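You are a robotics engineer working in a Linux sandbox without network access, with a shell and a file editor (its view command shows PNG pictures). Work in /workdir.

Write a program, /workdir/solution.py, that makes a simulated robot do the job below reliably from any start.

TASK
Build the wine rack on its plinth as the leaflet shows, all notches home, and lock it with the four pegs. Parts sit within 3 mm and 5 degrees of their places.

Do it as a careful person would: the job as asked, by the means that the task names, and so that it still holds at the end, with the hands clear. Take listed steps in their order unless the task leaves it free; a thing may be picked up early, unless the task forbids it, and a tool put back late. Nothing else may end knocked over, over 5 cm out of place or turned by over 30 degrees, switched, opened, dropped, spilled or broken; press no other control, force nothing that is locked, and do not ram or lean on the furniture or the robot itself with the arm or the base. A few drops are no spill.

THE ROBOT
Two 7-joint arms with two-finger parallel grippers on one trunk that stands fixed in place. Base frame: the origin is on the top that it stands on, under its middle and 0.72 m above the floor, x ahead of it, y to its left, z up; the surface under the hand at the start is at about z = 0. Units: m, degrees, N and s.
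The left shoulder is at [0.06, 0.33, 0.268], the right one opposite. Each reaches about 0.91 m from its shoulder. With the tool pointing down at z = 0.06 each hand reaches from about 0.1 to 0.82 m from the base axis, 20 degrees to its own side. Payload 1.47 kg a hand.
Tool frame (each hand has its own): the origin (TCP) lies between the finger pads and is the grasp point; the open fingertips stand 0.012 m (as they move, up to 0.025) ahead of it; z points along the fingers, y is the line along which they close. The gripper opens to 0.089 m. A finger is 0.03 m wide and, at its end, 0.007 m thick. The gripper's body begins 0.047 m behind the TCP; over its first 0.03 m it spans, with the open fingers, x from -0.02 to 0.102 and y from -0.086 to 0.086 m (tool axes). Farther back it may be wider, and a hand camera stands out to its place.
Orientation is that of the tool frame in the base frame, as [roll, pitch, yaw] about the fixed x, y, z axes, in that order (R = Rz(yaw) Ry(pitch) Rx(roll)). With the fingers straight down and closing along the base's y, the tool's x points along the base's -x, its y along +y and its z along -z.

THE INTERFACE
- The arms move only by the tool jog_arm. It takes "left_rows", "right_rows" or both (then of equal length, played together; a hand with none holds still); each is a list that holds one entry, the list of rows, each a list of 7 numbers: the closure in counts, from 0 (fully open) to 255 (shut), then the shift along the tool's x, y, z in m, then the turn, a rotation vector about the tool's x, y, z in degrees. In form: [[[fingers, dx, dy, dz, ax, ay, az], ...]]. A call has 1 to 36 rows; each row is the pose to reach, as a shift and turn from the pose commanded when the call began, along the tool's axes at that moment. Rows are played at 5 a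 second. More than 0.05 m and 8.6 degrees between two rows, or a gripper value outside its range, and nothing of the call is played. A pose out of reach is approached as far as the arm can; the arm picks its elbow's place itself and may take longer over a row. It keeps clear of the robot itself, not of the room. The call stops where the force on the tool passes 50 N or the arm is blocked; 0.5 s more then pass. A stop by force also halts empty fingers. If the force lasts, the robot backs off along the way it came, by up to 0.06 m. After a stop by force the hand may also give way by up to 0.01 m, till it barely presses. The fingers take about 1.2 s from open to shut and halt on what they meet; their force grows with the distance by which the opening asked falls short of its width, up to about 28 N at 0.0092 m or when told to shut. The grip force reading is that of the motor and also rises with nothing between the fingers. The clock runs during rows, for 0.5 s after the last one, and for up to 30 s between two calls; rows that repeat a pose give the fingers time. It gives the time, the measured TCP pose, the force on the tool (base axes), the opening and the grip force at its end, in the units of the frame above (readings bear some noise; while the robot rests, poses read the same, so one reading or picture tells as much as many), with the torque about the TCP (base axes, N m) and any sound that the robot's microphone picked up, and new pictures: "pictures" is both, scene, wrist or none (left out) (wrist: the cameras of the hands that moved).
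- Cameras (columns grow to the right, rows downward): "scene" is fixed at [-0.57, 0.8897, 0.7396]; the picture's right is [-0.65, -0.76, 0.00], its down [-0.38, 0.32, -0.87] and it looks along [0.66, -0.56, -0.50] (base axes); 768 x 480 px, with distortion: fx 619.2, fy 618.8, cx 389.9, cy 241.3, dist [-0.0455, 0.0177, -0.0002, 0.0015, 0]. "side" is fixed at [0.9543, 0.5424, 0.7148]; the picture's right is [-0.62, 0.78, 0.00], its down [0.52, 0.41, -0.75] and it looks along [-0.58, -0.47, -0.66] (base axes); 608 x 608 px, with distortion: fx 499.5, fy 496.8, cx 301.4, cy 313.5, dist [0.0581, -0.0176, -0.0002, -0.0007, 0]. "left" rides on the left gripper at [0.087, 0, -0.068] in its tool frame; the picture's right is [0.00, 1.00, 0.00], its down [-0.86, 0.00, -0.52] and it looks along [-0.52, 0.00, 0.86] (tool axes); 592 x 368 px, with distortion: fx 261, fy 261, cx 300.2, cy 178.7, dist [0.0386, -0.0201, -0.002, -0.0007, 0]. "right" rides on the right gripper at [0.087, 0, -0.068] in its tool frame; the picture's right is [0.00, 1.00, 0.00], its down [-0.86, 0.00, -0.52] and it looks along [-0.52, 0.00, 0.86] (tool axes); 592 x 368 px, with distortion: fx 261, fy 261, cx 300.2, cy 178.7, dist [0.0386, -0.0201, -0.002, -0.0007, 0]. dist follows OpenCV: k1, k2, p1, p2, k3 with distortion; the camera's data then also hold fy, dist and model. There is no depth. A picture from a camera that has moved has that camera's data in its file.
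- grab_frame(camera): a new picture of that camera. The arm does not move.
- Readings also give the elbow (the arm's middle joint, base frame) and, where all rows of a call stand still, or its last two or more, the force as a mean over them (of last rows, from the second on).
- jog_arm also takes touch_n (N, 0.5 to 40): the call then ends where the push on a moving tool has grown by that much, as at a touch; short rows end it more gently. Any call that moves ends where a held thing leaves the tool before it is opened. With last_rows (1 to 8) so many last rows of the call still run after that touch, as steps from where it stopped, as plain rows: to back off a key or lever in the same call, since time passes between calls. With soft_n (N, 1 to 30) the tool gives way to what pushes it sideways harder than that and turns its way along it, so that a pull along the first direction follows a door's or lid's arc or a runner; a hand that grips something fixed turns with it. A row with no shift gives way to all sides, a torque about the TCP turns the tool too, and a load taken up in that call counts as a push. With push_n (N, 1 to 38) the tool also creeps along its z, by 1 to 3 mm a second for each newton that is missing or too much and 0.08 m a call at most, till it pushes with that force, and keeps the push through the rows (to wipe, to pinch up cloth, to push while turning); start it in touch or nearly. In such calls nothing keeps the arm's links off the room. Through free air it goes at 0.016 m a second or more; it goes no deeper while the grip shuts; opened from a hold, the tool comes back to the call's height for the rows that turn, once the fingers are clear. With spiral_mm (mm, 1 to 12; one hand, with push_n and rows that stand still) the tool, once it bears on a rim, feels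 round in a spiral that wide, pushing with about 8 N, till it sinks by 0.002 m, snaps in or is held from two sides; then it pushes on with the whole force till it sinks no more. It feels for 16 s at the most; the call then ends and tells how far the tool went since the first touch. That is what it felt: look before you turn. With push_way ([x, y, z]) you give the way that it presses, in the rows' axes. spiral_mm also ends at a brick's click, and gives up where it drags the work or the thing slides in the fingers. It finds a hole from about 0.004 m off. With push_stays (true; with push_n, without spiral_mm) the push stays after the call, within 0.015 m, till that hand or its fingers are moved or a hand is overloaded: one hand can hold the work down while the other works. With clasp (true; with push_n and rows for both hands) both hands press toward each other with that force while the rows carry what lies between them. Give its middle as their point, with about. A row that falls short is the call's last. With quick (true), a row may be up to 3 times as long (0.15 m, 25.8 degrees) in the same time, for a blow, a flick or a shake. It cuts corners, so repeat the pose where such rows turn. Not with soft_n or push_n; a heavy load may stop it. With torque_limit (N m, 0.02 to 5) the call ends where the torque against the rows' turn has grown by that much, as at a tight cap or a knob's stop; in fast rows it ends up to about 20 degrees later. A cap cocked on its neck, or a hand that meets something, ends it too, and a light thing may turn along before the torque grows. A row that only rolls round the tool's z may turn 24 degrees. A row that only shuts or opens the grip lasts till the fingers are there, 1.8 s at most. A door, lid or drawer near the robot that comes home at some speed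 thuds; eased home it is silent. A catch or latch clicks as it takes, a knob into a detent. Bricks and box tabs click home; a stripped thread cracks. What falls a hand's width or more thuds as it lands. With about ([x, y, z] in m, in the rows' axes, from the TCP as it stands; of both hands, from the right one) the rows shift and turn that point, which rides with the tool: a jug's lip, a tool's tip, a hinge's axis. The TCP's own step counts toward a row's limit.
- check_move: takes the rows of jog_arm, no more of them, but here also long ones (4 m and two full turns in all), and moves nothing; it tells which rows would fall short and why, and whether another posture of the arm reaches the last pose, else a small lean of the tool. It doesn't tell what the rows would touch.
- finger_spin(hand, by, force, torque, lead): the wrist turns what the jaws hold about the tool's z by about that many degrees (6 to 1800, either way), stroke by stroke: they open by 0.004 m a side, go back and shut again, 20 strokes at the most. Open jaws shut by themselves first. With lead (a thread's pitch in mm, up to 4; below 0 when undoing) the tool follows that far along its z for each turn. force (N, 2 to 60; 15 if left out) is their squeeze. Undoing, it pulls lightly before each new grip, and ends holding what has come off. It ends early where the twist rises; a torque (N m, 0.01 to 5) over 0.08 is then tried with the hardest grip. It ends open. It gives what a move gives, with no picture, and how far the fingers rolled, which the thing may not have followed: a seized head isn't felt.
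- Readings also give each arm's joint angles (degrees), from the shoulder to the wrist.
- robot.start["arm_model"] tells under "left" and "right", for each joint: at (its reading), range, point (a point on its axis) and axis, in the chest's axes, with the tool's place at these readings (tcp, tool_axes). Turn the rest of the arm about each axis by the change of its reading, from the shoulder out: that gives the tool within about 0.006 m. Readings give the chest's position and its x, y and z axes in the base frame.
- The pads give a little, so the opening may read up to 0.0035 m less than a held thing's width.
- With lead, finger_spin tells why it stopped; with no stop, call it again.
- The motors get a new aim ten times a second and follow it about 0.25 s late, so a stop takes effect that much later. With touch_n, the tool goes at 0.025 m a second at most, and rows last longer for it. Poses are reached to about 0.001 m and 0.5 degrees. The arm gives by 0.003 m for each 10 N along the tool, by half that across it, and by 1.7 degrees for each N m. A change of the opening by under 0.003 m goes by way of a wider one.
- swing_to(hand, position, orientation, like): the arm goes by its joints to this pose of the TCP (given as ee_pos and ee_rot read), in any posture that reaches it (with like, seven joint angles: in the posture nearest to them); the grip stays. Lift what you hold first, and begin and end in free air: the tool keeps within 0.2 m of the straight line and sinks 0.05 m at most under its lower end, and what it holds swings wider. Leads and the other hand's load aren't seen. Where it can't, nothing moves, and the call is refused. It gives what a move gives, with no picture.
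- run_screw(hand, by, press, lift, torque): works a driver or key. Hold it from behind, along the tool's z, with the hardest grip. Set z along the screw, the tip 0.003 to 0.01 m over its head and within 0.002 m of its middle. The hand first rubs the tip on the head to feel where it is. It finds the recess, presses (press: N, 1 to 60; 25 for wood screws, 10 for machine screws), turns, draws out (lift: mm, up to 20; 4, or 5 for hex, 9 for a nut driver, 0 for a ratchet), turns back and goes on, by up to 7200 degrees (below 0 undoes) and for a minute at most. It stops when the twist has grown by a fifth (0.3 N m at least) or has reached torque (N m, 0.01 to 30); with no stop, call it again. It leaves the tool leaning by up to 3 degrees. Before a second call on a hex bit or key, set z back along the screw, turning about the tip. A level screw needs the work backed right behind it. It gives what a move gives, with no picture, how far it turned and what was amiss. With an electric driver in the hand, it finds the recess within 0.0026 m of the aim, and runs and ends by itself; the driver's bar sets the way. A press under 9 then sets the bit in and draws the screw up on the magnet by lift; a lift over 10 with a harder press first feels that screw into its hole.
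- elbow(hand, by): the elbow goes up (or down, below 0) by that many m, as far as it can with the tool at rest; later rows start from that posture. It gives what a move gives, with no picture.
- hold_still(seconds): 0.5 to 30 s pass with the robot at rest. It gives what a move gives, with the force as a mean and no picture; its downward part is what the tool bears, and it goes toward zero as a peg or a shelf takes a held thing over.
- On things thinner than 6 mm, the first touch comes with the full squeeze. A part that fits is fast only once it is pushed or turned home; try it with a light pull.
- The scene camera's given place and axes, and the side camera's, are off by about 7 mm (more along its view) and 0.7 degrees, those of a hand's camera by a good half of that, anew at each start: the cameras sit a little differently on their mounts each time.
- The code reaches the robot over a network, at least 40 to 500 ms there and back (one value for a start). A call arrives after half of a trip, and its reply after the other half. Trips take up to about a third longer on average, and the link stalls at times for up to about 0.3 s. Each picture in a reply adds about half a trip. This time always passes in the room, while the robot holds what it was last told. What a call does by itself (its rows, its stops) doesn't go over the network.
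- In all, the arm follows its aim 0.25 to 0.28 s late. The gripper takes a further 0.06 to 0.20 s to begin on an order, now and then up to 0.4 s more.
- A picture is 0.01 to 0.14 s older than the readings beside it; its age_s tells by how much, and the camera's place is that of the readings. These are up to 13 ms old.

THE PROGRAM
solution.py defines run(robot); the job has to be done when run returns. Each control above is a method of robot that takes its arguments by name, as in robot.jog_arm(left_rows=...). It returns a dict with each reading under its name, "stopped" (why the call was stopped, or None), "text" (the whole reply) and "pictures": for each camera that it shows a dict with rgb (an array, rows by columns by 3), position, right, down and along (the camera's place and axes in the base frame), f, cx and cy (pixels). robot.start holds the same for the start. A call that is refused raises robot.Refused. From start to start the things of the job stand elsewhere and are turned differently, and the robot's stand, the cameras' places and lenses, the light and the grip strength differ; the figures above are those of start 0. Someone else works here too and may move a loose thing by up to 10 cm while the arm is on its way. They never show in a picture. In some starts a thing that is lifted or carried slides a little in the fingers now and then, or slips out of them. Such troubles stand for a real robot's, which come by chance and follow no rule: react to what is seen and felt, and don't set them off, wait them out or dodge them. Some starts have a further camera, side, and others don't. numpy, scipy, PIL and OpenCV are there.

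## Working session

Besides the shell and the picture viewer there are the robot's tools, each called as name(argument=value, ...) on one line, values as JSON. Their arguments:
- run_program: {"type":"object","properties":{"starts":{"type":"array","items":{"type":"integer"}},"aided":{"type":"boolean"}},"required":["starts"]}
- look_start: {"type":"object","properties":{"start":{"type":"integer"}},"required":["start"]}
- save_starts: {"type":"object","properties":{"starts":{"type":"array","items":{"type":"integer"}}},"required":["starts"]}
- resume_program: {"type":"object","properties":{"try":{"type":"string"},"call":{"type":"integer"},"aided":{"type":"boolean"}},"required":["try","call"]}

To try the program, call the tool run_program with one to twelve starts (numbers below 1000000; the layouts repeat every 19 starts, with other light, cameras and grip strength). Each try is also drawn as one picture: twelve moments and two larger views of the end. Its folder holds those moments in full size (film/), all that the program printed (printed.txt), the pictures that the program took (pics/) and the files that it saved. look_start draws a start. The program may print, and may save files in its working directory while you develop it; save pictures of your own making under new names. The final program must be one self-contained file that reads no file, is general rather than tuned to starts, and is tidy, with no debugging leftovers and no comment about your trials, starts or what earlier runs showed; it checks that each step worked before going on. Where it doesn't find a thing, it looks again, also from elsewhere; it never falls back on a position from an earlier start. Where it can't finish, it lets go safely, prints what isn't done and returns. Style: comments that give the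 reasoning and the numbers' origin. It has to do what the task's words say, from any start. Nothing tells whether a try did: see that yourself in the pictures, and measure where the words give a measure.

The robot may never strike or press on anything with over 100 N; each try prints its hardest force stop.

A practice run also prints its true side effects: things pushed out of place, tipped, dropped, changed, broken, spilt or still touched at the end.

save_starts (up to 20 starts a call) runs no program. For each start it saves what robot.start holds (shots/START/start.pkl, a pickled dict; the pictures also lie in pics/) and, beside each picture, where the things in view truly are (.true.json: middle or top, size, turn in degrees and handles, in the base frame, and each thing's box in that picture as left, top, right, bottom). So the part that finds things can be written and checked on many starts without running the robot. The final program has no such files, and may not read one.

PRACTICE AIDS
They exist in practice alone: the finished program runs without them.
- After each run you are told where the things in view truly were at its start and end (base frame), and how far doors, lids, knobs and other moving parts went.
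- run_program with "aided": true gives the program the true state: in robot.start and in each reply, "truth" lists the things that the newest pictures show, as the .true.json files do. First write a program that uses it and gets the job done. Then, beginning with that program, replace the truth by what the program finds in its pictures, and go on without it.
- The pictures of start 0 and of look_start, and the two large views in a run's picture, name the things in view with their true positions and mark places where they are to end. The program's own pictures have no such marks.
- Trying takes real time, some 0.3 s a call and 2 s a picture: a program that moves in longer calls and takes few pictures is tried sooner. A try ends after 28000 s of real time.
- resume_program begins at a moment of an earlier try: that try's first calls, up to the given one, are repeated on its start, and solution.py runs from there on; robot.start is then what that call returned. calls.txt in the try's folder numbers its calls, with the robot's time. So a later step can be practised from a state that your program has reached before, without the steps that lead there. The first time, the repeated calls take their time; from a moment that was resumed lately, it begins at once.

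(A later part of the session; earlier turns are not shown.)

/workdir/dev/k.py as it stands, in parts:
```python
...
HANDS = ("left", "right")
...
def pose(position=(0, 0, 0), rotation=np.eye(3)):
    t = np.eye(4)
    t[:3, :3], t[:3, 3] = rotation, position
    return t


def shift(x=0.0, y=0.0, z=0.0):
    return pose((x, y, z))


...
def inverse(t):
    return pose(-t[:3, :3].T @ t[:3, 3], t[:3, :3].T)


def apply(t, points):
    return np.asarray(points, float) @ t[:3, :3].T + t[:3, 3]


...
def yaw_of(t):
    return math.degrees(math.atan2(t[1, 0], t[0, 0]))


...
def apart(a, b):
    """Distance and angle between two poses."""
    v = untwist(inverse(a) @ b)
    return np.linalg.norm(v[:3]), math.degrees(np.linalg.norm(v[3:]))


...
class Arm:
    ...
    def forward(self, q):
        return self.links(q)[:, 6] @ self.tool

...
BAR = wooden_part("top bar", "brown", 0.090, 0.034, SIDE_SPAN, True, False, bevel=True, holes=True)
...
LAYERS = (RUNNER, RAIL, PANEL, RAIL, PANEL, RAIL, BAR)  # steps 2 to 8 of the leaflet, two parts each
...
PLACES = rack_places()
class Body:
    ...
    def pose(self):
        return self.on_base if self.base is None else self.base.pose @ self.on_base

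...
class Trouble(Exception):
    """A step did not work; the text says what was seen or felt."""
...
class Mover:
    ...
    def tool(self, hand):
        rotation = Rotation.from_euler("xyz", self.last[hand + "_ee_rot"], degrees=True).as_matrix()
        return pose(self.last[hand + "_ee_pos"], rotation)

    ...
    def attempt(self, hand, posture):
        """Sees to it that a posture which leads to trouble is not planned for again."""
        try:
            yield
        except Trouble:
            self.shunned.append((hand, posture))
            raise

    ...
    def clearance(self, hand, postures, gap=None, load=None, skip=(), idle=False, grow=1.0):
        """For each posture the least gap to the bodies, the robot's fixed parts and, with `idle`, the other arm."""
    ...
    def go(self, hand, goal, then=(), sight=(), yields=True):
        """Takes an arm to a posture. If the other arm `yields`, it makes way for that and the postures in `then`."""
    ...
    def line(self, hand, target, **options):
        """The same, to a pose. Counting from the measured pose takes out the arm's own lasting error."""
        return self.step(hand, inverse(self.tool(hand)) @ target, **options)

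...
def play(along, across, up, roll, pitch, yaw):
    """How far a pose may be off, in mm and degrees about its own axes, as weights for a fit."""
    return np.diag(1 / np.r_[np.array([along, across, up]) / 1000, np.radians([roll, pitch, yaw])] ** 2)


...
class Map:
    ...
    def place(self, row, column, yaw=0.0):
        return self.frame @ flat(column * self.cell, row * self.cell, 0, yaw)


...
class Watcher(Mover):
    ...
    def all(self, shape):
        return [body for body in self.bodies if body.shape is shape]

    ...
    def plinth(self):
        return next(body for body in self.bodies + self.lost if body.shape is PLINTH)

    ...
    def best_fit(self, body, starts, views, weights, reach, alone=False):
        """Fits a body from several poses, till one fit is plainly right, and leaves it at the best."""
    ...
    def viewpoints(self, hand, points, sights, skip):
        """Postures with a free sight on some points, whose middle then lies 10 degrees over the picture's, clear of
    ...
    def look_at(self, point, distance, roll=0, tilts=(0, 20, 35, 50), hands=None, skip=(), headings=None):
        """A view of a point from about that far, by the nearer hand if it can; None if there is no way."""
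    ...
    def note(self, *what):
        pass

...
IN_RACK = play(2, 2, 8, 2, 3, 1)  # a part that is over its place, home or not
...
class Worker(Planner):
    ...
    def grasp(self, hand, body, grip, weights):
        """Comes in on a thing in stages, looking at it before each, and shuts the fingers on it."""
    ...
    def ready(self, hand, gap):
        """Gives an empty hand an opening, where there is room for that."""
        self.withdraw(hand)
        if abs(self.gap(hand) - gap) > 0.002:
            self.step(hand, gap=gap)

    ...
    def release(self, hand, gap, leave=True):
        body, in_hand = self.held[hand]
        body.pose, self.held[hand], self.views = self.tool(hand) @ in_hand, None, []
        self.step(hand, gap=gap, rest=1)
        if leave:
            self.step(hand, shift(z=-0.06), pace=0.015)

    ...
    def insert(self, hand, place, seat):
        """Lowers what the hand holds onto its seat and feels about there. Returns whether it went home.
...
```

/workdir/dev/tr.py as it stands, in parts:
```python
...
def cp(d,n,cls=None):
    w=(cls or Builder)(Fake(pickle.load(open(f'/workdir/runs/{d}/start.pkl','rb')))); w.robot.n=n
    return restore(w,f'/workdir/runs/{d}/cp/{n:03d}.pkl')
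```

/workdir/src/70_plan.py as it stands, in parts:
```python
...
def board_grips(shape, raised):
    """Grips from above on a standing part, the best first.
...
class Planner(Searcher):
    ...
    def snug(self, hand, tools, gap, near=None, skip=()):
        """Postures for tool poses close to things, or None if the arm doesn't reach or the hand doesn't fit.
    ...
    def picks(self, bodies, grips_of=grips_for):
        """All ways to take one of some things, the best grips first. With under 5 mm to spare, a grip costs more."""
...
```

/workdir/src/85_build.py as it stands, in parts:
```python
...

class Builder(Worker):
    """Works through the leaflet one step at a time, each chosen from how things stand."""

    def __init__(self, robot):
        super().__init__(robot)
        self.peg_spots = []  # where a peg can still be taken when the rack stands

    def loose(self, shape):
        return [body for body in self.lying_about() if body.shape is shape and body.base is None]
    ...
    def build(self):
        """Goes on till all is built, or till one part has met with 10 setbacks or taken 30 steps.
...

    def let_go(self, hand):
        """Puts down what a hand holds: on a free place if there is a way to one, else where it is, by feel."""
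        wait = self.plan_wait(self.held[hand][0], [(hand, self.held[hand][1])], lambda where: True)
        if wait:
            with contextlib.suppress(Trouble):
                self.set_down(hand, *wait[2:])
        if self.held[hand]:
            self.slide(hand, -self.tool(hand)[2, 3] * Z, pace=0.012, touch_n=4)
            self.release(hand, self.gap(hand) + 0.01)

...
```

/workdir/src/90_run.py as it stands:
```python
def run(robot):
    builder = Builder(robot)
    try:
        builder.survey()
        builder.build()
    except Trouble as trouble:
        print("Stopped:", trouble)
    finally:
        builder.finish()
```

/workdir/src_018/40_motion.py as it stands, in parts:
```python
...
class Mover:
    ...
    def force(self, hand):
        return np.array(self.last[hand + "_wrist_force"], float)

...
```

```bash
cd /workdir && cat dev/tr.py | head -70; ls runs/038_start95/views | wc -l; du -sh runs/038_start95/views; tail -42 runs/038_start95/log.txt | cut -c1-200
```

```text
# dev: truth bodies and logs
import json,glob,pickle,sys,numpy as np
sys.path.insert(0,'/workdir/dev')
import k
from k import *
SH={'dark top bar':BAR,'notched runner':RUNNER,'rack plinth':PLINTH,'scalloped rail':RAIL,'side panel':PANEL}
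def things(s):
    seen={}
    for f in glob.glob(f'/workdir/shots/{s%19}/pics/*.true.json'):
        for t in json.load(open(f))['things']: seen[(t['name'],tuple(t['centre']))]=t
    return list(seen.values())
def truth(s):
    tr=things(s); out=[]
    for t in tr:
        if t['name'] in SH:
            sh=SH[t['name']]; c=t['centre']; out.append(Body(sh,flat(c[0],c[1],c[2]-t['size'][2]/2,t['yaw'])))
    p=np.array([t['centre'] for t in tr if t['name']=='side panel']).mean(0); famB=[t['yaw'] for t in tr if t['name']=='side panel'][0]!=0
    T=flat(p[0],p[1],0,180*famB)@shift(-0.469,0.365,0)
    out+=[Body(BENCH,T@flat(0.336,-0.05,0,-90)),Body(LEAFLET,T@flat(0.526,0.3335,0,-90)),Body(BLOCK,T@flat(0.213,-0.05,0,90)),
      Body(HOLDERS[0],T@flat(0.329,0.34,0,0)),Body(HOLDERS[1],T@flat(0.279,-0.365,0,0)),Body(HOLDERS[2],T@flat(0.469,-0.365,0,90))]
    return out
class Fake:
    Refused=RuntimeError
    def __init__(s,start): s.start=start
def mover(s,cls=None): return (cls or Mover)(Fake(pickle.load(open(f'/workdir/shots/{s%19}/start.pkl','rb'))))
def load(s,files=None):
    m=mover(s); cams={h:Camera() for h in HANDS}; views=[]
    for f in files or [f'/workdir/runs/006_start{s}/log.pkl']:
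      for l in pickle.load(open(f,'rb')):
        h,r,p=l[:3]; m.last=r; n=len(m.arm_balls[h][1])
        v=View(p,cams[h],m.tool(h),m.gap(h),np.vstack([m.fixed,m.balls_now(other(h)),m.balls_now(h)[:n-6]])); v.hand=h; v.tag=l[3] if len(l)>3 else ''; v.rgb=p['rgb']; views.append(v)
    for h in HANDS:
        vs=[v for v in views if v.hand==h]
        if vs: cams[h].learn_table(vs)
    return m,cams,views
def show(v,bodies,sc=2,allb=None,mask=True):
    im=cv2.resize(v.rgb[...,::-1] if hasattr(v,'rgb') else (v.smooth>>8).astype(np.uint8)[...,::-1],None,fx=sc,fy=sc,interpolation=cv2.INTER_CUBIC)
    if mask:
        cs=cv2.findContours(cv2.resize(v.clear,None,fx=sc,fy=sc,interpolation=0),cv2.RETR_LIST,cv2.CHAIN_APPROX_NONE)[0]; cv2.drawContours(im,cs,-1,(255,100,0),1)
    for b in bodies:
        o=Outline(v,b,allb or bodies)
        if len(o.marks)<1: continue
        o.measure(3); w,sure=o.wanted(np.zeros(12),0.7)
        for p,s_ in zip(v.project(o.marks[:,:3],b.pose)[0],sure):
            cv2.circle(im,tuple(int(x) for x in ((p+0.5)*sc-0.5)*16),12 if sc<3 else 20,(0,255,0) if s_>0.5 else (255,0,255),-1,cv2.LINE_AA,4)
    return im
def sheet(ims,cols,out='/workdir/v/a.png'):
    h=max(i.shape[0] for i in ims); w=max(i.shape[1] for i in ims)
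    ims=[cv2.copyMakeBorder(i,0,h-i.shape[0],0,w-i.shape[1],0) for i in ims]
    while len(ims)%cols: ims.append(ims[0]*0)
    cv2.imwrite(out,np.vstack([np.hstack(ims[k:k+cols]) for k in range(0,len(ims),cols)]))
def desc(T):
    e=Rotation.from_matrix(T[:3,:3]).as_euler('xyz',degrees=True); return '(%.1f %.1f %.1f | %.2f %.2f %.2f)'%(*T[:3,3]*1000,*e)
def orth(v,T,ur,vr,s=4,grid=10,gain=1.0,gam=1.0):
    U,V=np.meshgrid(np.arange(ur[0],ur[1],1/s),np.arange(vr[1],vr[0],-1/s))
    q=v.project(np.stack([U,V,0*U],-1)/1000,T)[0].astype(np.float32)
    im=cv2.remap((v.rgb if hasattr(v,'rgb') else (v.smooth>>8).astype(np.uint8))[...,::-1].copy(),q[...,0],q[...,1],cv2.INTER_CUBIC)
    im=np.clip(255*(im/255.*gain)**gam,0,255).astype(np.uint8); ov=im.copy()
    for a in range(int(np.ceil(ur[0]/grid))*grid,ur[1],grid):
        x=int(round((a-ur[0])*s));cv2.line(ov,(x,0),(x,9999),(255,255,0),1);cv2.putText(im,str(a),(x+2,10),0,0.35,(255,255,255),1)
    for a in range(int(np.ceil(vr[0]/grid))*grid,vr[1],grid):
        y=int(round((vr[1]-a)*s));cv2.line(ov,(0,y),(9999,y),(255,255,0),1);cv2.putText(im,str(a),(2,y-2),0,0.35,(255,255,255),1)
    return cv2.addWeighted(im,0.8,ov,0.2,0)
def load0():
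    m,cams,views=load(0,['runs/006_start0/log.pkl','runs/003_start0/log.pkl','runs/004_start0/log.pkl']); B=truth(0)
    P,E=pickle.load(open('/workdir/dev/fit0.pkl','rb'))
    for b,(n,T) in zip(B,P): b.pose=T
    for h in HANDS: cams[h].error=E[h]
    return m,cams,views,B
def edge_errors(pairs,shapes,far=0.3):
124
1.5M	runs/038_start95/views
 947.4 #579   watched True [ 20.2  12.9   1.8  94.   60.3  95.5 -32.7]
 947.4 #581   measure plinth 0.704 711 0.663 (-0.2 0.1 -0.0 | -0.04 0.02 -0.11)
 947.4 #581   measure peg 0.641 22 0.580 (-0.0 -1.0 -2.0 | -0.86 0.01 -0.00)
 947.4 #581   measure peg 0.655 59 0.593 (-0.0 0.1 0.7 | -0.56 -0.11 0.01)
 947.4 #581   in hand (5.6 -0.0 21.1 | 86.28 -0.78 -89.95) (6.8 0.0 20.1 | 84.86 -0.80 -90.05)
 947.4 #581   measure top bar 0.638 85 0.567 (-0.1 -0.0 0.1 | 0.14 0.02 0.06)
 951.2 #584   creep (-0.1 0.1 25.8 | 0.01 0.13 -0.42) [0.5 0.1 0.9] [-0.01  0.01 -0.02]
 955.0 #585   sink (0.1 0.2 -4.5 | 0.01 0.13 -0.32) [-0.7 -0.1  0.6] [-0.04  0.    0.  ] False
 962.4 #589   press (-1.5 0.2 0.7 | -0.11 -0.11 -0.16) 0.002 [-1.1 -0.5  3.7]
 965.0 #591 == checkpoint 17 cpu 135
 965.0 #591 take left peg at (0.157, -0.041, 0.007) 3.013 (0.3 -18.5 8.3 | 180.00 -82.94 90.84) 0.027 (164.6 -51.9 8.7 | -82.94 -0.84 -145.12)
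 970.5 #593    hop right [-19.   9.  -3. 123.  54. 130.  37.] [-15.  -5.  -2. 117.  27. 110.  37.] [-1.  0.  1. -0.  0.  0. -0.]
 972.0 #594    hop right [-15.  -5.  -2. 117.  27. 110.  37.] [-10. -20.   0. 110.   0.  90.  37.] [ 0.  0. -0. -0.  0.  0. -0.]
 973.1 #595    hop left [ 20.  13.   2.  94.  60.  95. -33.] [ 21.  14.   0.  75.  63. 105. -18.] [-2. -0.  3.  0. -1. -1.  0.]
 975.2 #596    hop left [ 21.  14.   0.  75.  63. 105. -18.] [ 74. -12.   0. 131.  -0.  61.  19.] [-3. -0.  3.  0.  1. -0. -1.]
 976.4 #597    hop left [ 74. -12.   0. 131.  -0.  61.  19.] [ 74.  -1.   0. 141.  -0.  40.  19.] [-4.  0.  4. -0.  0.  0. -0.]
 976.4 #598   measure peg 0.674 49 0.565 (-0.3 0.2 -0.3 | 0.16 1.00 -0.12)
 977.6 #600   measure peg 0.692 96 0.589 (-0.1 0.4 -0.6 | 0.28 0.08 -0.01)
 981.2 #602   down None (-0.5 0.1 -0.8 | 0.10 -0.16 -0.19) [-0.6 -0.3  1.2]
 982.6 #603   shut 0.017 27.900 (-0.5 0.1 -0.8 | 0.10 -0.16 -0.19) [ 0.3 -0.1 -1. ]
 983.8 #604   lift None 0.017 [0.7 0.1 0.6] 0.011
 986.6 #605   lift None 0.017 [-0.6  0.6 -1.2] -0.016
 986.6 #605 == checkpoint 17 cpu 137
 986.6 #605 fit left peg (-148.0 65.0 311.0 | 0.00 0.00 -150.00) [   2.6145   38.9705    0.       66.8151   57.6976  139.6683 -124.7873]
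 989.8 #606    hop left [ 69.  -0.   6. 142.  -0.  37.  19.] [ 75. -15.   0. 124.  -0.  71.  19.] [ 1. -0. -1. -0. -0.  0.  0.]
 992.7 #607    hop left [ 75. -15.   0. 124.  -0.  71.  19.] [ 24.  24.   0.  66.  47. 128. -58.] [ 1.  0. -1. -0.  0.  0. -0.]
 994.8 #608    hop left [ 24.  24.   0.  66.  47. 128. -58.] [   3.   39.    0.   67.   58.  140. -125.] [-3.  0.  4. -0. -2. -1.  1.]
 997.3 #609    hop right [-10. -20.  -0. 110.   0.  90.  37.] [ -2.   7.  -0.  96.  36. 100. -42.] [ 2. -0. -2.  0.  0.  0. -0.]
 999.6 #610    hop right [ -2.   7.  -0.  96.  36. 100. -42.] [   5.   34.    0.   83.   72.  109. -121.] [-1.  0.  2. -0. -1. -1.  0.]
 999.6 #610   watched True [   4.1   33.7    2.    82.4   71.   108.6 -120.7]
 999.6 #612   measure plinth 0.705 1380 0.644 (0.6 -0.4 -0.1 | -0.05 -0.05 0.07)
 999.6 #612   measure peg 0.797 18 0.590 (0.0 -0.2 -0.8 | 0.08 0.00 0.00)
 999.6 #612   measure peg 0.707 48 0.658 (0.1 0.4 -0.0 | -0.33 -0.10 -0.03)
 999.6 #612   in hand (-5.4 -0.0 20.2 | 97.22 0.84 90.11) (-6.2 0.1 20.5 | 96.97 0.88 90.01)
 999.6 #612   measure top bar 0.723 120 0.710 (-0.0 0.0 -0.1 | 0.19 0.00 0.06)
1003.7 #615   creep (0.1 -0.4 26.1 | -0.02 0.26 -0.18) [ 1.2 -0.6  0.8] [ 0.04 -0.01 -0.01]
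1007.5 #616   sink (-1.0 -0.0 -5.7 | -0.02 0.17 0.02) [-0.5 -0.4  1.1] [0.   0.   0.01] False
1015.0 #620   press (0.7 0.4 -1.2 | -0.10 0.00 0.04) 0.001 [-0.5 -0.2  1.7]
1017.4 #622 == checkpoint 18 cpu 140
1019.0 #623    hop left [  -3.   53.    6.   48.   58.  144. -118.] [  -6.   32.    3.   46.   29.  133. -109.] [ 0.  0. -0. -0.  0.  0.  0.]
1020.4 #624    hop left [  -6.   32.    3.   46.   29.  133. -109.] [ -10.   12.    0.   45.    0.  123. -100.] [ 5.  0. -8. -0.  2.  0. -1.]
1023.5 #625    hop right [   4.   34.    2.   83.   71.  108. -121.] [ -10.   12.    0.   70.    0.   98. -100.] [ 1.  0. -1.  0.  0. -0. -0.]
```

```bash
cd /workdir && sed -n '1,45p;144,174p;194,308p' src/70_plan.py; sed -n '1,62p' src/65_search.py
```

```text
# ---------------------------------------------------------------- how to take a thing and where to put it

# `before` and `after` are the tool's pose in the thing's frame before and after the fingers have shut: a thing that
# is gripped askew turns into line with the pads. `gap` is the opening to come with, `width` that on the thing.
Grip = collections.namedtuple("Grip", "cost before after gap width")
# `approach` and `lift` are postures; `moves` are the stages of the lift, as changes of pose in the base frame.
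Pick = collections.namedtuple("Pick", "hand body grip approach lift moves")
Put = collections.namedtuple("Put", "target postures gap")

PAD = 0.015  # half a finger's width
# How high over a part's lower side the fingertips stay: over the table, and for a runner over its 7 mm groove.
TIP_HEIGHT = {RAIL: 0.005, RUNNER: 0.010, BAR: 0.007, PANEL: 0.073}


def top_at(shape, x):
    return shape.boxes[abs(shape.boxes[:, 0].mean(1) - x) <= np.ptp(shape.boxes[:, 0], axis=1) / 2, 2, 1].max()


@functools.lru_cache(None)
def board_grips(shape, raised):
    """Grips from above on a standing part, the best first.

    Pitch, along the part, lengthens the reach for nothing. Roll does so too, but tips the part toward the hand,
    for which there is little room between the lugs of a holder (`raised`)."""
    places = {0: 0, 0.0445: 1.5, 0.0891: 3, 0.125: 7} if shape is RAIL else {0: 0, 0.016: 0.7, 0.032: 2, 0.048: 6}
    rolls = (0,) if shape is PANEL else (0, 6, 12) if raised else (0, 10, 18, 26, 34)
    grips = []
    for x, roll, pitch, flip, gap in itertools.product(
            {s * x for x in places for s in (-1, 1)}, {s * r for r in rolls for s in (-1, 1)},
            (0, 12, 24, 36, 48, -12, -24, -36), (0, 180), (0.030, 0.023, 0.019)):
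        top, opening = top_at(shape, x), gap + 0.02 * abs(sind(roll))
        tips = max(TIP_HEIGHT[shape], top - 0.033, 0.003 + (opening / 2 + 0.007) * abs(sind(roll)))  # pads: 37 mm long
        tips += PAD * abs(sind(pitch))
        if top - tips < 0.011:  # too little of the pads would bear
            continue
        pivot = flat(x, 0, (top + tips) / 2, flip)
        hold = shift(z=(tips - top) / 2) @ DOWN @ turn(Y, pitch) @ shift(z=-tip_ahead(THICK))
        cost = places[abs(x)] + (abs(pitch) / 18) ** 1.5 + (pitch < 0) + abs(roll) / 3 + ((0.030 - gap) / 0.006) ** 2
        grips.append(Grip(cost + 0.15 / (top - tips) * 0.2, pivot @ turn(X, roll) @ hold, pivot @ hold, opening, THICK))
    return sorted(grips, key=lambda grip: grip.cost)


@functools.lru_cache(None)
def grips_for(body):
    """The usual grips for a thing as it lies or stands, the best first."""
    grips = peg_grips(body) if body.shape is PEG else board_grips(body.shape, body.pose[2, 3] > 0.0045)
    if body.shape is RUNNER or tumbled(body):
        grips = [grip for grip in grips + odd_grips(body.shape) if body.pose[2, :3] @ grip.before[:3, 2] < -0.3]
    return sorted(grips, key=lambda grip: grip.cost)


def by_lug(shape, in_hand):
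    """Whether the fingers close along a part rather than across it."""
    return shape is not PEG and abs(in_hand[1, 0]) > 0.7


def firm(shape, hold):
    """Whether a hold (the tool's pose in the thing's frame) will do for building in, and not just for carrying."""
    if shape is PEG:
        return abs(hold[2, 1]) < sind(8) and head_beside_pads(hold) < 0.003
    # From farther out, the arm's half degree moves a rail's far notch by over 2 mm. A lug bears only the lightest part.
    return from_above(shape, hold) and abs(hold[0, 3]) < 0.11 and (shape is RUNNER or abs(hold[1, 1]) > 0.7)


def from_above(shape, hold):
    """Whether the hand is over a thing when that is put down as it should rest."""
    return (laid(shape, stance(shape), inverse(hold)) @ hold)[2, 2] < -0.55


def tumbled(body):
    """Whether a part does something other than stand on the table or in a holder."""
    return body.shape in LAYERS and (body.pose[2, 2] < cosd(6) or body.pose[2, 3] > 0.014)


class Planner(Searcher):
    """Finds grips and postures for taking a thing and putting it somewhere."""

    def __init__(self, robot):
        super().__init__(robot)
        self.caught = {}  # parts that held on when lifted, and the end by which to take them next

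    def snug(self, hand, tools, gap, near=None, skip=()):
        """Postures for tool poses close to things, or None if the arm doesn't reach or the hand doesn't fit.

        All balls are grown by about a quarter, which leaves 1 mm at the pads and 14 mm at the arm."""
        balls, arm = hand_balls(gap), self.arms[hand]
        wrists = apply_all(tools, -arm.length * Z[None])[:, 0]
        if np.linalg.norm(wrists - arm.shoulder, axis=1).max() > 0.72:  # 0.645 of arm and 0.076 of the wrist's crank
            return None
        centres, radii = apply_all(tools, balls[:, :3]), balls[:, 3] * 1.27
        if self.gaps(centres, radii, skip).min() < 0 or between_balls(centres, radii, self.barred).min() < 0:
            return None
        firsts = sorted(arm.postures(tools[0]), key=lambda q: abs(q[4]) if near is None else abs(q - near).sum())
        for first in firsts[:2]:
            postures = self.line_postures(hand, tools, first)
            if postures is None or any(h == hand and abs(postures - q).max(1).min() < 12 for h, q in self.shunned):
                continue
            if self.clearance(hand, postures, gap, skip=skip, grow=1.27).min() >= 0:
                return postures
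        return None

    def plan_pick(self, hand, body, grip, levered=False):
        """Comes in along the fingers, levers the thing up if need be, and lifts till it is clear of its neighbours."""
        at, load = body.pose @ grip.before, (body, inverse(grip.after))
        if self.snug(hand, [at], grip.gap) is None:
            return None
        for back in (0.075, 0.11, 0.15):
            approach = self.snug(hand, [at @ shift(z=-d) for d in np.linspace(0, back, round(back / 0.018) + 1)],
                                 grip.gap)
            if approach is None:
                return None
            if self.clearance(hand, approach[-1], grip.gap)[0] > 0.02:
                break
        else:
            return None
        balls = body.shape.balls
        outline = apply(body.pose, balls[:, :3])
        others = [b for b in self.lying_about() if b is not body and b.base is None and b.shape is not LEAFLET]
        tops = [apply(b.pose, box_corners(b.shape.boxes))[..., 2].max() for b in others
                if b.distance(outline).min() < 0.05]
        height = max([0.02] + tops) + 0.035 - outline[:, 2].min()
        around = [body] + [b for b in self.all(BLOCK) if body.shape is PEG]  # a peg may stand in a hole of the block
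        inward = unit((self.arms[hand].shoulder - at[:3, 3]) * (1, 1, 0))
        lever = lever_moves(body, at[:3, 3]) if levered else []
        freed = lever[-1] if levered else np.eye(4)
        for rise in (height * Z, height * Z + 0.02 * inward, height * Z - 0.02 * inward, 0.6 * height * Z,
                     0.01 * Z - back * at[:3, 2]):
            tools = [shift(*(rise * share)) @ freed @ at for share in np.linspace(0.2, 1, 5)]
            lift = self.snug(hand, [move @ at for move in lever] + tools, grip.width, approach[0], [body])
            if lift is None:
                continue
            carried = self.gaps(apply_all([t @ load[1] for t in tools], balls[:, :3]), balls[:, 3], around)
            if carried.min() > -0.003 and self.clearance(hand, lift[-1], grip.width, load)[0] > 0.015:
                return Pick(hand, body, grip, approach[::-1], lift, lever + [shift(*rise) @ freed])
        return None

    def plan_put(self, hand, load, target, above, near=None):
        """Comes straight down from `above`, opens and leaves along the fingers."""
        body, in_hand = load
        at, lug = target @ inverse(in_hand), by_lug(body.shape, in_hand)
        width = 0.018 if lug or body.shape is PEG else THICK
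        down = self.snug(hand, [shift(z=z) @ at for z in (0, above / 2, above)], width, near, [body])
        if down is None or self.clearance(hand, down[-1], width, load)[0] < 0.008:
            return None
        for gap in (width + 0.006,) if lug else (width + 0.016, width + 0.008):
            away = self.snug(hand, [at @ shift(z=-d) for d in (0, 0.03, 0.06)], gap, down[0], [body])
            if away is not None:
                return Put(target, np.vstack([down[::-1], away]), gap)
        return None

    def puts(self, hand, load, targets, above):
        """The puts at several places, or turns of one, those with the least contorted arm first."""
        options = [(self.arms[hand].posture(shift(z=above) @ target @ inverse(load[1])), target) for target in targets]
        options = sorted((option for option in options if option[0] is not None), key=lambda option: strain(option[0]))
        return filter(None, (self.plan_put(hand, load, target, above) for _, target in options))

    def best_put(self, hand, load, targets, above):
        return next(self.puts(hand, load, targets, above), None)

    def picks(self, bodies, grips_of=grips_for):
        """All ways to take one of some things, the best grips first. With under 5 mm to spare, a grip costs more."""
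        options = []
        for body in bodies:
            grips = grips_of(body)
            balls = np.array([hand_balls(grip.gap) for grip in grips])
            balls, tools = balls[:, balls[0, :, 3] < 0.008], body.pose @ [grip.before for grip in grips]  # the fingers
            centres = balls[..., :3] @ tools[:, :3, :3].transpose(0, 2, 1) + tools[:, None, :3, 3]
            for grip, room in zip(grips, self.gaps(centres, balls[0, :, 3], (body, self.bench))):
                cost = grip.cost + 1500 * max(0.005 - room, 0)
                if body in self.caught:
                    cost += 200 * abs(grip.after[0, 3] - apply(inverse(body.pose), self.caught[body])[0])
                options += [(hand, body, grip._replace(cost=cost)) for hand in HANDS if room > 0]
        return sorted(options, key=lambda option: option[2].cost)

    def plan_move(self, bodies, targets, above):
        """The easiest pick of one of the things with which one of the targets can be reached, or None."""
        puts, found, worst = {}, [], np.inf
        for hand, body, grip in self.picks([body for body in bodies if body not in self.caught]):
            if grip.cost > worst or len(found) > 7:
                break
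            key = hand, grip.after.round(4).tobytes()
            pick = puts.get(key, True) and firm(body.shape, grip.after) and self.plan_pick(hand, body, grip)
            if pick and key not in puts:
                puts[key] = self.best_put(hand, (body, inverse(grip.after)), targets, above)
            if pick and puts[key]:
                found.append((grip.cost + strain(pick.approach[-1]) + strain(puts[key].postures[0]), pick))
                worst = min(worst, found[-1][0] - 0.5)
        return min(found, key=lambda item: item[0])[1] if found else None



# ---------------------------------------------------------------- things that are not where they were

IN_RACK = play(2, 2, 8, 2, 3, 1)  # a part that is over its place, home or not
HOME = 0.002  # a part counts as home within this; on a notch's edge it stands 10 mm higher


def off_home(body, planned):
    """How far either end of a part is over or under where it should be, less the 0.5 mm that pictures are good to."""
    return abs(apply(inverse(planned) @ body.pose, np.outer((-1, 1), body.shape.high * X))[:, 2]).max() - 0.0005


class Searcher(Watcher):
    """Keeps count of what is built in, and finds again what has fallen or been moved."""

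    def __init__(self, robot):
        super().__init__(robot)
        self.built = {}  # number of a place: the body in it

    def open_places(self):
        """The empty places of the lowest layer that has any."""
        empty = [place for place in PLACES if place.number not in self.built]
        return [place for place in empty if place.layer == empty[0].layer]

    def build_in(self, body, number, slot):
        body.base, body.on_base = self.plinth, slot
        self.built[number] = body

    def take_out(self, number):
        """Gives up as lost a built part that is out of its place, and all that rest on it."""
        for n in [n for n in self.built if n == number or PLACES[n].layer > PLACES[number].layer]:
            body = self.built.pop(n)
            body.base, body.pose = None, body.pose
            self.lose(body)

    def review(self):
        """Fits the loose things to the latest views, and gives up as lost those that should show there and don't."""
        for body in self.lying_about():
            if body.base is None and body.shape in PARTS + (PLINTH,):
                before, weights = body.pose, FLAT if body.shape is PLINTH else resting(body)
                share, count, weakest = self.best_fit(body, [before], self.views, weights, 4, alone=True)
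                self.note("  review", body, share, count, weakest, inverse(before) @ body.pose)
                if count < 60:
                    body.pose = before
                elif share < 0.4 or weakest < 0.2:
                    body.pose = before
                    self.lose(body)

    def review_rack(self):
        """The same for the built parts that are not yet held down at both ends: a falling or jammed one may have
        knocked or pulled them out. Lower ones are too well hidden to judge, and can't move without these."""
        layer = self.open_places()[0].layer
        for number in [n for n in sorted(self.built) if PLACES[n].layer >= layer - 1]:
            body, planned = self.built[number], self.built[number].pose
            match = self.best_fit(body, [planned], self.views, IN_RACK, 9)
            off, body.pose = off_home(body, planned), planned
            self.note("  rack", number, *match, off * 1000)
            if match.count > 150 and (match.share < 0.35 or off > 2 * HOME):
                return self.take_out(number)
        return None
```

```bash
cd /workdir && sed -n '88,147p;277,382p' src/40_motion.py; sed -n '/^class Body/,$p' src/30_shapes.py; grep -n "def loadrun" -A22 dev/tr.py; grep -n "def cp" -A14 dev/tr.py
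```

```text
class Mover:
    """Moves the arms through a room of known bodies without touching them."""

    ROOM = 0.022  # kept free on the way: the balls' fit, the bodies' places and the arm's lag are each good to 7 mm

    def __init__(self, robot):
        self.robot, self.last = robot, robot.start
        chest = pose(robot.start["chest position"], np.round(robot.start["chest axes"]).T)
        self.arms = {h: Arm(robot.start["arm_model"][h], chest) for h in HANDS}
        self.arm_balls = {h: arm_balls(self.arms[h]) for h in HANDS}
        columns = {h: column_balls(self.arms[h]) for h in HANDS}
        self.trunk = np.vstack([MAST, *columns.values()])
        # The robot itself stops a hand about 27 mm short of either column. Only an arm's own links may come nearer.
        self.fixed = {h: np.vstack([MAST, columns[h], columns[other(h)] + (0, 0, 0, 0.027)]) for h in HANDS}
        self.barred = np.vstack(list(self.fixed.values()))
        self.counts = {h: counts_for(self.gap(h)) for h in HANDS}
        self.held = {h: None for h in HANDS}  # (body, its pose in the tool's frame)
        self.bodies, self.lost = [], []  # a lost thing keeps the pose where it was last known
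        self.shunned = []  # (hand, posture) that were planned for and did not work out
        self.random = np.random.default_rng(0)

    # ---- readings

    def tool(self, hand):
        rotation = Rotation.from_euler("xyz", self.last[hand + "_ee_rot"], degrees=True).as_matrix()
        return pose(self.last[hand + "_ee_pos"], rotation)

    def joints(self, hand):
        return np.array(self.last[hand + "_joint angles"], float)

    def gap(self, hand):
        return float(self.last[hand + "_finger_gap"])

    def torque(self, hand):
        return np.array(self.last[hand + "_ft_torque"], float)

    def record(self, reply):
        """Keeps a call's readings, and breaks off the step if they show that a load is gone."""
        self.last = reply
        for hand, load in self.held.items():
            if load and (self.gap(hand) < 0.004 or "%s hand): the held thing left" % hand in (reply["stopped"] or "")):
                load[0].pose, self.held[hand] = self.tool(hand) @ load[1], None
                self.lose(load[0])
                raise Trouble("the %s slipped out of the %s hand" % (load[0], hand))

    def lose(self, body):
        self.bodies.remove(body)
        self.lost.append(body)

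    @contextlib.contextmanager
    def attempt(self, hand, posture):
        """Sees to it that a posture which leads to trouble is not planned for again."""
        try:
            yield
        except Trouble:
            self.shunned.append((hand, posture))
            raise

    # ---- clearance

    def retire(self, hand, balls):
        """Takes an arm to a drawn-in or raised posture that is well clear of some balls, on its own side if it can."""
        self.withdraw(hand)
        now, load = self.joints(hand), self.held[hand]
        # With the upper arm upright, the first and third joint would share an axis and the robot could trade them.
        bends = [(-40, 125), (-20, 110), (-55, 120), (12, 110), (-25, 75), (12, 70)]
        bends += [(-30, 50), (12, 45)] * (load is None)
        rests = np.array([(q1, lean, 0, bend, 0, min(180 - lean - bend, 130), np.clip(now[6], -100, 100))
                          for q1 in range(-110, 71, 20) for lean, bend in bends], float)
        rests = rests[self.clearance(hand, rests, load=load, idle=True) > 0.025]
        centres, radii, _ = self.balls(hand, rests, load=load)
        shoulder = (self.arm_balls[hand][1] < 2).sum()  # this can only turn, so it is judged apart from the rest
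        room = np.minimum(between_balls(centres[:, :shoulder], radii[:shoulder], balls), 0.05)
        room += np.minimum(between_balls(centres[:, shoulder:], radii[shoulder:], balls), 0.16)
        rests = rests[np.argsort(abs(rests - now).sum(1) / 4000 + np.maximum(rests[:, 0], 0) / 2000 - room)]
        for rest in rests[np.sort(np.unique(rests[:, 0], return_index=True)[1])][:6]:  # the best for each heading
            way = self.route(hand, now, rest, load, idle=True)
            if way is not None:
                return self.follow(hand, way)
        return None

    def clear_way(self, hand, goal, then, sight):
        """A route to a posture, with the other arm taken off it, off the postures `then` and off the balls `sight`."""
        load, idle = self.held[hand], other(hand)
        way = self.route(hand, self.joints(hand), goal, load)
        if way is None:
            return None
        postures = np.vstack([goal, *then] + [self.steps(a, b)[::2] for a, b in zip(way, way[1:])])
        centres, radii, _ = self.balls(hand, postures, load=load)
        big = radii > 0.006
        swept = np.c_[centres[:, big].reshape(-1, 3), np.tile(radii[big], len(centres))]
        swept = swept[np.unique(np.round(swept / 0.025), axis=0, return_index=True)[1]]  # one ball to a 25 mm cell
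        swept = np.vstack([swept, *sight])
        if between_balls(*self.balls(idle, self.joints(idle), load=self.held[idle])[:2], swept)[0] < 0.06:
            self.retire(idle, swept)
        room = between_balls(centres, radii, self.balls_now(idle))
        if room[:len(then) + 1].min() < 0.012:
            return None
        return way if room.min() > 0.03 else self.route(hand, self.joints(hand), goal, load, idle=True)

    def go(self, hand, goal, then=(), sight=(), yields=True):
        """Takes an arm to a posture. If the other arm `yields`, it makes way for that and the postures in `then`."""
        self.withdraw(hand)
        if yields:
            way = self.clear_way(hand, goal, then, sight)
            if way is None:  # this arm may be what hems the other in, or be in a corner itself
                self.retire(hand, self.balls_now(other(hand)))
                way = self.clear_way(hand, goal, then, sight)
        else:
            way = self.route(hand, self.joints(hand), goal, self.held[hand], idle=True)
        if way is None:
            self.shunned.append((hand, goal))
            raise Blocked("no free way for the %s arm" % hand)
        self.follow(hand, way)

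    def withdraw(self, hand):
        """A hand that is close to things first leaves them in a straight line: along the fingers, or a load upward."""
        load, tool = self.held[hand], self.tool(hand)
        best, way = self.clearance(hand, self.joints(hand), load=load)[0] + 0.002, None
        directions = [Z, unit(Z - tool[:3, 2])] if load else [-tool[:3, 2], unit(Z - tool[:3, 2]), Z]
        for distance, direction in itertools.product((0.04, 0.08), directions):
            if best > 0.014:
                break
            postures = self.line_postures(hand, [shift(*(direction * distance * s)) @ tool for s in (0.3, 0.6, 1)],
                                          self.joints(hand))
            gaps = [-1] if postures is None else self.clearance(hand, postures, load=load)
            if gaps[-1] > best and min(gaps) > min(best, 0.003) - 0.003:
                best, way = gaps[-1], direction * distance
        if way is not None:
            self.slide(hand, way, pace=0.015)

    def follow(self, hand, way):
        for a, b in zip(way, way[1:]):
            self._swing(hand, a, b)

    def _swing(self, hand, a, b):
        """One straight joint move, in hops. From afar the robot's solver may miss the posture that is asked for and
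        take another, the more so the straighter the wrist is. A hop of a few degrees that it refuses is jogged."""
        if abs(a - b).max() < 0.3:
            return
        way = np.linspace(a, b, 9)
        tools = self.arms[hand].forward(way)
        arc, turned = tools[:, :3, 3], sum(apart(s, t)[1] for s, t in zip(tools, tools[1:]))
        bulge = np.linalg.norm(arc - np.linspace(arc[0], arc[-1], 9), axis=1).max()
        short = max(turned, abs(a - b).max()) < np.clip(1.6 * min(a[5], b[5]), 30, 95)
        if short and bulge < 0.12 and arc[:, 2].min() > arc[[0, -1], 2].min() - 0.03:  # well inside swing_to's bounds
            angles = Rotation.from_matrix(tools[-1, :3, :3]).as_euler("xyz", degrees=True)
            try:
                self.record(self.robot.swing_to(hand=hand, position=arc[-1].tolist(), orientation=angles.tolist(),
                                                like=b.tolist()))
                self.note("   hop", hand, a.round(), b.round(), (self.joints(hand) - b).round())
            except self.robot.Refused:
                self.note("  refused", a, b)
                short = abs(a - b).max() < 12
                if short:
                    self.line(hand, tools[-1])
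            if short:
                if self.last["stopped"] or abs(self.joints(hand) - b).max() > 35:
                    self.shunned.append((hand, b))
                    raise Blocked("the %s arm did not get to its posture: %s" % (hand, self.last["stopped"]))
                return
        self._swing(hand, a, way[4])
        self._swing(hand, way[4], b)

    # ---- straight moves of the tool

class Body:
    """One thing in the room. Once it is built in, it has the plinth as its base and moves with that."""

    def __init__(self, shape, where, base=None):
        self.shape, self.base, self.pose = shape, base, where

    @property
    def pose(self):
        return self.on_base if self.base is None else self.base.pose @ self.on_base

    @pose.setter
    def pose(self, where):
        self.on_base = where if self.base is None else inverse(self.base.pose) @ where

    @property
    def middle(self):
        return apply(self.pose, self.shape.middle)

    def distance(self, points):
        return self.shape.distance(apply(inverse(self.pose), points))

    def __str__(self):
        return "%s at (%.3f, %.3f, %.3f)" % (self.shape.name, *self.middle)
110:def loadrun(d,ns=None):
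111-    cams={}; ns=ns or sorted(pic_files(d))
112-    return [loadview(d,n,cams) for n in ns[::-1]][::-1]
113-def crop(v,p,half=40,sc=4,bodies=(),allb=None):
114-    im=show(v,bodies,sc,allb,mask=False); c=v.project(np.array([p]))[0][0]*sc
115-    im=cv2.getRectSubPix(im,(2*half*sc,2*half*sc),tuple(map(float,c))); cv2.putText(im,'#%s'%getattr(v,'n',''),(4,14),0,0.5,(0,255,255),1); return im
116-
117-def top(B,S=260,x0=-0.15,y0=0.85,W=1.7,H=1.25):
118-    im=np.full((int(H*S),int(W*S),3),255,np.uint8)
119-    px=lambda p:np.c_[(y0-p[:,1])*S,(H+x0-p[:,0])*S]
120-    col={'yellow':(40,190,230),'red':(40,60,200),'brown':(40,60,90),'grey':(150,150,150),'white':(230,210,190),'table':(215,230,240)}
121-    for b in sorted(B,key=lambda b:(b.shape is not BENCH,b.shape.colour!='grey',b.shape is not PLINTH,b.shape is PEG)):
122-        for i,c in enumerate(apply(b.pose,box_corners(b.shape.boxes))):
123-            cc=col[b.shape.colour] if b.shape is not PEG else (255,0,0)
124-            if b.shape is BENCH and i: cc=(120,200,120)
125-            if b.shape is BENCH and i==3: continue
126-            cv2.fillConvexPoly(im,cv2.convexHull((px(c)*16).astype(np.int32)),cc,cv2.LINE_AA,4)
127-    for y in (.33,-.33):
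128-        c=tuple(px(np.array([[.06,y]]))[0].astype(int).tolist()); cv2.circle(im,c,int(.055*S),(0,0,0),-1); cv2.circle(im,c,int(.71*S),(0,0,0),1)
129-    cv2.circle(im,tuple(px(np.array([[0,0.]]))[0].astype(int).tolist()),int(.06*S),(0,0,0),-1)
130-    return im
131-
132-class _P(pickle.Pickler):
160:def cp(d,n,cls=None):
161-    w=(cls or Builder)(Fake(pickle.load(open(f'/workdir/runs/{d}/start.pkl','rb')))); w.robot.n=n
162-    return restore(w,f'/workdir/runs/{d}/cp/{n:03d}.pkl')
```

```bash
cd /workdir && python3 - <<'E'
import re
p='src/70_plan.py'; s=open(p).read()
old=s[s.index('    def plan_pick(self'):s.index('        balls = body.shape.balls\n        outline')]
new='''    def plan_approach(self, hand, at, gap):
        """Postures from a grip's pose back along the fingers into free air, or None."""
        if self.snug(hand, [at], gap) is None:
            return None
        for back in (0.075, 0.11, 0.15):
            postures = self.snug(hand, [at @ shift(z=-d) for d in np.linspace(0, back, round(back / 0.018) + 1)], gap)
            if postures is None or self.clearance(hand, postures[-1], gap)[0] > 0.02:
                return postures
        return None

    def plan_pick(self, hand, body, grip, levered=False):
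        """Comes in along the fingers, levers the thing up if need be, and lifts till it is clear of its neighbours."""
        at, load = body.pose @ grip.before, (body, inverse(grip.after))
        approach = self.plan_approach(hand, at, grip.gap)
        if approach is None:
            return None
        back = apart(*self.arms[hand].forward(approach[[0, -1]]))[0]
'''
s=s.replace(old,new); open(p,'w').write(s)

p='src/85_build.py'; s=open(p).read()
s=s.replace('''    def let_go(self, hand):''','''    def lean(self):
        """How far each top bar sits to the side of its place over the plinth, as a shift in the base's axes.

        Plinth and top are fitted in the same pictures, taken from all sides that a hand gets to, so that the
        cameras' errors drop out. The pale top rails show better than the dark bars, and hold them to 0.3 mm."""
        self.views, rack = [], list(self.built.values())
        for side in range(0, 360, 90):
            headings = [yaw_of(self.plinth.pose) + side + more for more in (30, -30, 15, -15, 45, -45)]
            self.look_at(apply(self.plinth.pose, 0.19 * Z), 0.4, tilts=(55, 45, 65), skip=rack, headings=headings)
        rails = [self.built[place.number] for place in PLACES if place.layer == len(LAYERS) - 2]
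        matches = [self.best_fit(self.plinth, [self.plinth.pose], self.views, SIDEWAYS, 6, alone=True)]
        moves = []
        for rail in rails:
            planned = rail.pose
            matches.append(self.best_fit(rail, [planned], self.views, SIDEWAYS, 6))
            moves.append(rail.pose @ inverse(planned))
            rail.pose = planned
        self.note("  lean views", len(self.views), matches)
        if any(match.count < 40 or match.share < 0.42 for match in matches):
            raise Trouble("the rack is not seen well enough to tell whether it is square")
        return {bar: np.mean([apply(move, bar.middle) for move in moves], 0) * (1, 1, 0) - bar.middle * (1, 1, 0)
                for bar in rack if bar.shape is BAR}

    def nudge(self, bar, way):
        """Takes hold of a built top bar and slides it, with the layers under it, a little way to the side."""
        planned = bar.pose
        square = [grip for grip in board_grips(BAR, True) if np.allclose(grip.before, grip.after)]
        for hand, _, grip in self.picks([bar], lambda body: square):
            approach = self.plan_approach(hand, planned @ grip.before, grip.gap)
            if approach is not None:
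                break
        else:
            raise Trouble("no way to take hold of the %s" % bar)
        self.note("nudge", hand, way * 1000, grip.after, grip.gap)
        self.ready(hand, grip.gap)
        try:
            with self.attempt(hand, approach[0]):
                self.go(hand, approach[-1], then=approach)
                self.grasp(hand, bar, grip, IN_RACK)
            self.line(hand, shift(*way) @ bar.pose @ inverse(self.held[hand][1]), pace=0.001)
            self.note("  nudged", self.tool(hand) @ self.held[hand][1] @ inverse(bar.pose), self.force(hand))
            self.release(hand, grip.gap)
        finally:
            bar.pose = planned

    def square_up(self):
        """Brings the top of the rack over the plinth.

        Each joint has 0.3 mm of play either way, and every part that is fitted drags the ones under it a little.
        Over seven layers that can add up to the 3 mm that a part may be off."""
        for _ in range(6):
            try:
                bar, off = max(self.lean().items(), key=lambda item: np.linalg.norm(item[1]))
                self.note("lean", bar, off * 1000)
                if np.linalg.norm(off) < SQUARE:
                    return
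                self.nudge(bar, -off)
            except Trouble as trouble:
                print("Setback:", trouble)
        raise Trouble("the rack's top may still be to the side of its place")

    def let_go(self, hand):''')
s=s.replace('''class Builder(Worker):''','''SIDEWAYS = play(3, 3, 0.3, 0.1, 0.1, 0.5)  # the plinth or a built part, which can slide but not rise
SQUARE = 0.0012  # the top counts as over the plinth within this, which leaves 1.8 mm for what pictures miss


class Builder(Worker):''')
open(p,'w').write(s)
p='src/90_run.py'; s=open(p).read()
s=s.replace('        builder.build()\n','        builder.build()\n        builder.square_up()\n'); open(p,'w').write(s)
E
cat src/[0-8]*.py > dev/k.py
for d in runs/038_*; do echo $d $(grep -c TROUBLE $d/log.txt) $(grep -m1 "checkpoint 14" $d/log.txt | awk '{print $2}') $(ls $d/cp | tail -1) $(grep TROUBLE $d/log.txt | cut -c16-70 | head -3| tr '\n' '|'); done
for d in runs/0[23]*; do [ -f $d/log.txt ] && grep -q "checkpoint 18" $d/log.txt && echo -n "$d:$(( ${d##*start} % 19 )) "; done
cat > dev/plan_square.py <<'E'
import sys,glob,os,time; sys.path.insert(0,'/workdir/dev')
import tr; from k import *
for d in sys.argv[1:]:
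    n=int(sorted(os.listdir(f'/workdir/runs/{d}/cp'))[-1][:-4]); w=tr.cp(d,n); w.shunned=[]; w.caught={}
    t=time.time(); rack=list(w.built.values()); out=[]
    point=apply(w.plinth.pose,0.19*Z)
    for side in range(0,360,90):
        headings=[yaw_of(w.plinth.pose)+side+m for m in (30,-30,15,-15,45,-45)]; r=None
        for hand in sorted(HANDS,key=lambda h:np.linalg.norm(point-w.arms[h].shoulder)):
            outward=math.degrees(math.atan2(*(point-w.arms[hand].shoulder)[1::-1]))
            sights=[(outward+b,tilt,more-b,0.4) for tilt in (55,45,65) for b in np.subtract(headings,outward) for more in (0,40,-40,80,-80,180)]
            r=next(w.viewpoints(hand,point[None],sights,rack),None)
            if r: out.append('%s%s'%(hand[0],(apply(inverse(w.plinth.pose),r[1])*100).round().astype(int))); break
    g=[]
    sq=[x for x in board_grips(BAR,True) if np.allclose(x.before,x.after)]
    for bar in w.all(BAR):
        for hand,_,grip in w.picks([bar],lambda b:sq):
            if w.plan_approach(hand,bar.pose@grip.before,grip.gap) is not None: g.append('%s x%.0f c%.1f'%(hand[0],grip.after[0,3]*1000,grip.cost)); break
        else: g.append(None)
    print(d,int(d.split('start')[1])%19,' '.join(out),g,'%.1fs'%(time.time()-t))
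E
echo; python3 dev/plan_square.py $(ls runs | grep ^038_)
```

```text
runs/038_start100 0 #497 636.pkl
runs/038_start101 0 #513 654.pkl
runs/038_start102 1 #488 611.pkl the left arm did not get to its posture: None|
runs/038_start103 1 #526 652.pkl the left arm did not get to its posture: None|
runs/038_start104 0 #471 595.pkl
runs/038_start105 3 #559 693.pkl the runner at (0.173, -0.265, 0.017) is caught on somet|the fingers did not get to the runner at (0.173, -0.264|no free way for the left arm|
runs/038_start106 0 #490 633.pkl
runs/038_start95 0 #484 622.pkl
runs/038_start96 0 #478 611.pkl
runs/038_start97 1 #514 652.pkl the fingers did not get to the runner at (0.153, -0.330|
runs/038_start98 0 #485 616.pkl
runs/038_start99 5 #625 748.pkl the left arm did not get to its posture: None|no free way for the left arm|the rail at (0.204, 0.284, 0.029) is caught on somethin|
runs/021_start22:3 runs/021_start23:4 runs/021_start24:5 runs/021_start25:6 runs/021_start26:7 runs/021_start27:8 runs/021_start28:9 runs/021_start30:11 runs/021_start31:12 runs/021_start32:13 runs/022_start33:14 runs/022_start34:15 runs/022_start37:18 runs/022_start40:2 runs/022_start42:4 runs/022_start43:5 runs/022_start47:9 runs/022_start57:0 runs/022_start58:1 runs/027_start41:3 runs/027_start44:6 runs/027_start51:13 runs/027_start52:14 runs/027_start54:16 runs/027_start55:17 runs/027_start56:18 runs/027_start62:5 runs/027_start66:9 runs/027_start67:10 runs/028_start79:3 runs/028_start87:11 runs/028_start92:16 runs/038_start100:5 runs/038_start101:6 runs/038_start102:7 runs/038_start103:8 runs/038_start104:9 runs/038_start105:10 runs/038_start106:11 runs/038_start95:0 runs/038_start96:1 runs/038_start97:2 runs/038_start98:3 runs/038_start99:4 
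038_start100 5 l[-28 -17  42] l[ 16 -28  42] l[ 28 -17  42] l[-16  28  42] ['l x0 c1.1', 'l x0 c1.1'] 0.4s
038_start101 6 l[-20 -20  47] l[ 16 -28  42] l[28 16 42] l[16 28 42] ['l x0 c1.1', 'l x-10 c3.0'] 0.3s
038_start102 7 l[-28  16  42] l[ 20 -20  47] l[28 16 42] l[-16  28  42] ['l x0 c1.1', 'l x0 c1.1'] 0.3s
038_start103 8 l[-28  16  42] l[28 16 42] l[-16  28  42] ['l x0 c1.1', 'l x0 c1.1'] 0.3s
038_start104 9 l[-28 -16  42] l[ 16 -28  42] l[ 28 -16  42] l[-16  28  42] ['l x0 c1.1', 'l x0 c1.1'] 0.2s
038_start105 10 r[-28 -16  42] r[ 16 -28  42] r[-16  28  42] ['r x10 c3.0', 'l x0 c1.1'] 0.3s
038_start106 11 l[-23 -23  42] l[ 16 -28  42] l[28 16 42] l[16 28 42] ['l x0 c1.1', 'l x0 c1.1'] 0.2s
038_start95 0 r[-28 -16  42] r[ 16 -28  42] r[28 16 42] r[16 28 42] ['l x0 c1.1', 'l x0 c1.1'] 0.2s
038_start96 1 l[-20 -20  47] l[ 16 -28  42] l[28 16 42] l[16 28 42] ['l x0 c1.1', 'l x0 c1.1'] 0.3s
038_start97 2 r[-28 -16  42] r[-16 -28  42] l[28 16 42] r[-16  28  42] ['r x0 c1.1', 'r x0 c1.1'] 0.3s
038_start98 3 l[-28 -16  42] l[-16 -28  42] l[23 23 42] l[-16  28  42] ['l x0 c1.1', 'l x0 c1.1'] 0.2s
038_start99 4 r[-28 -16  42] r[ 16 -28  42] r[ 28 -16  42] r[-20  20  47] ['l x0 c1.1', 'r x0 c1.1'] 0.2s
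```

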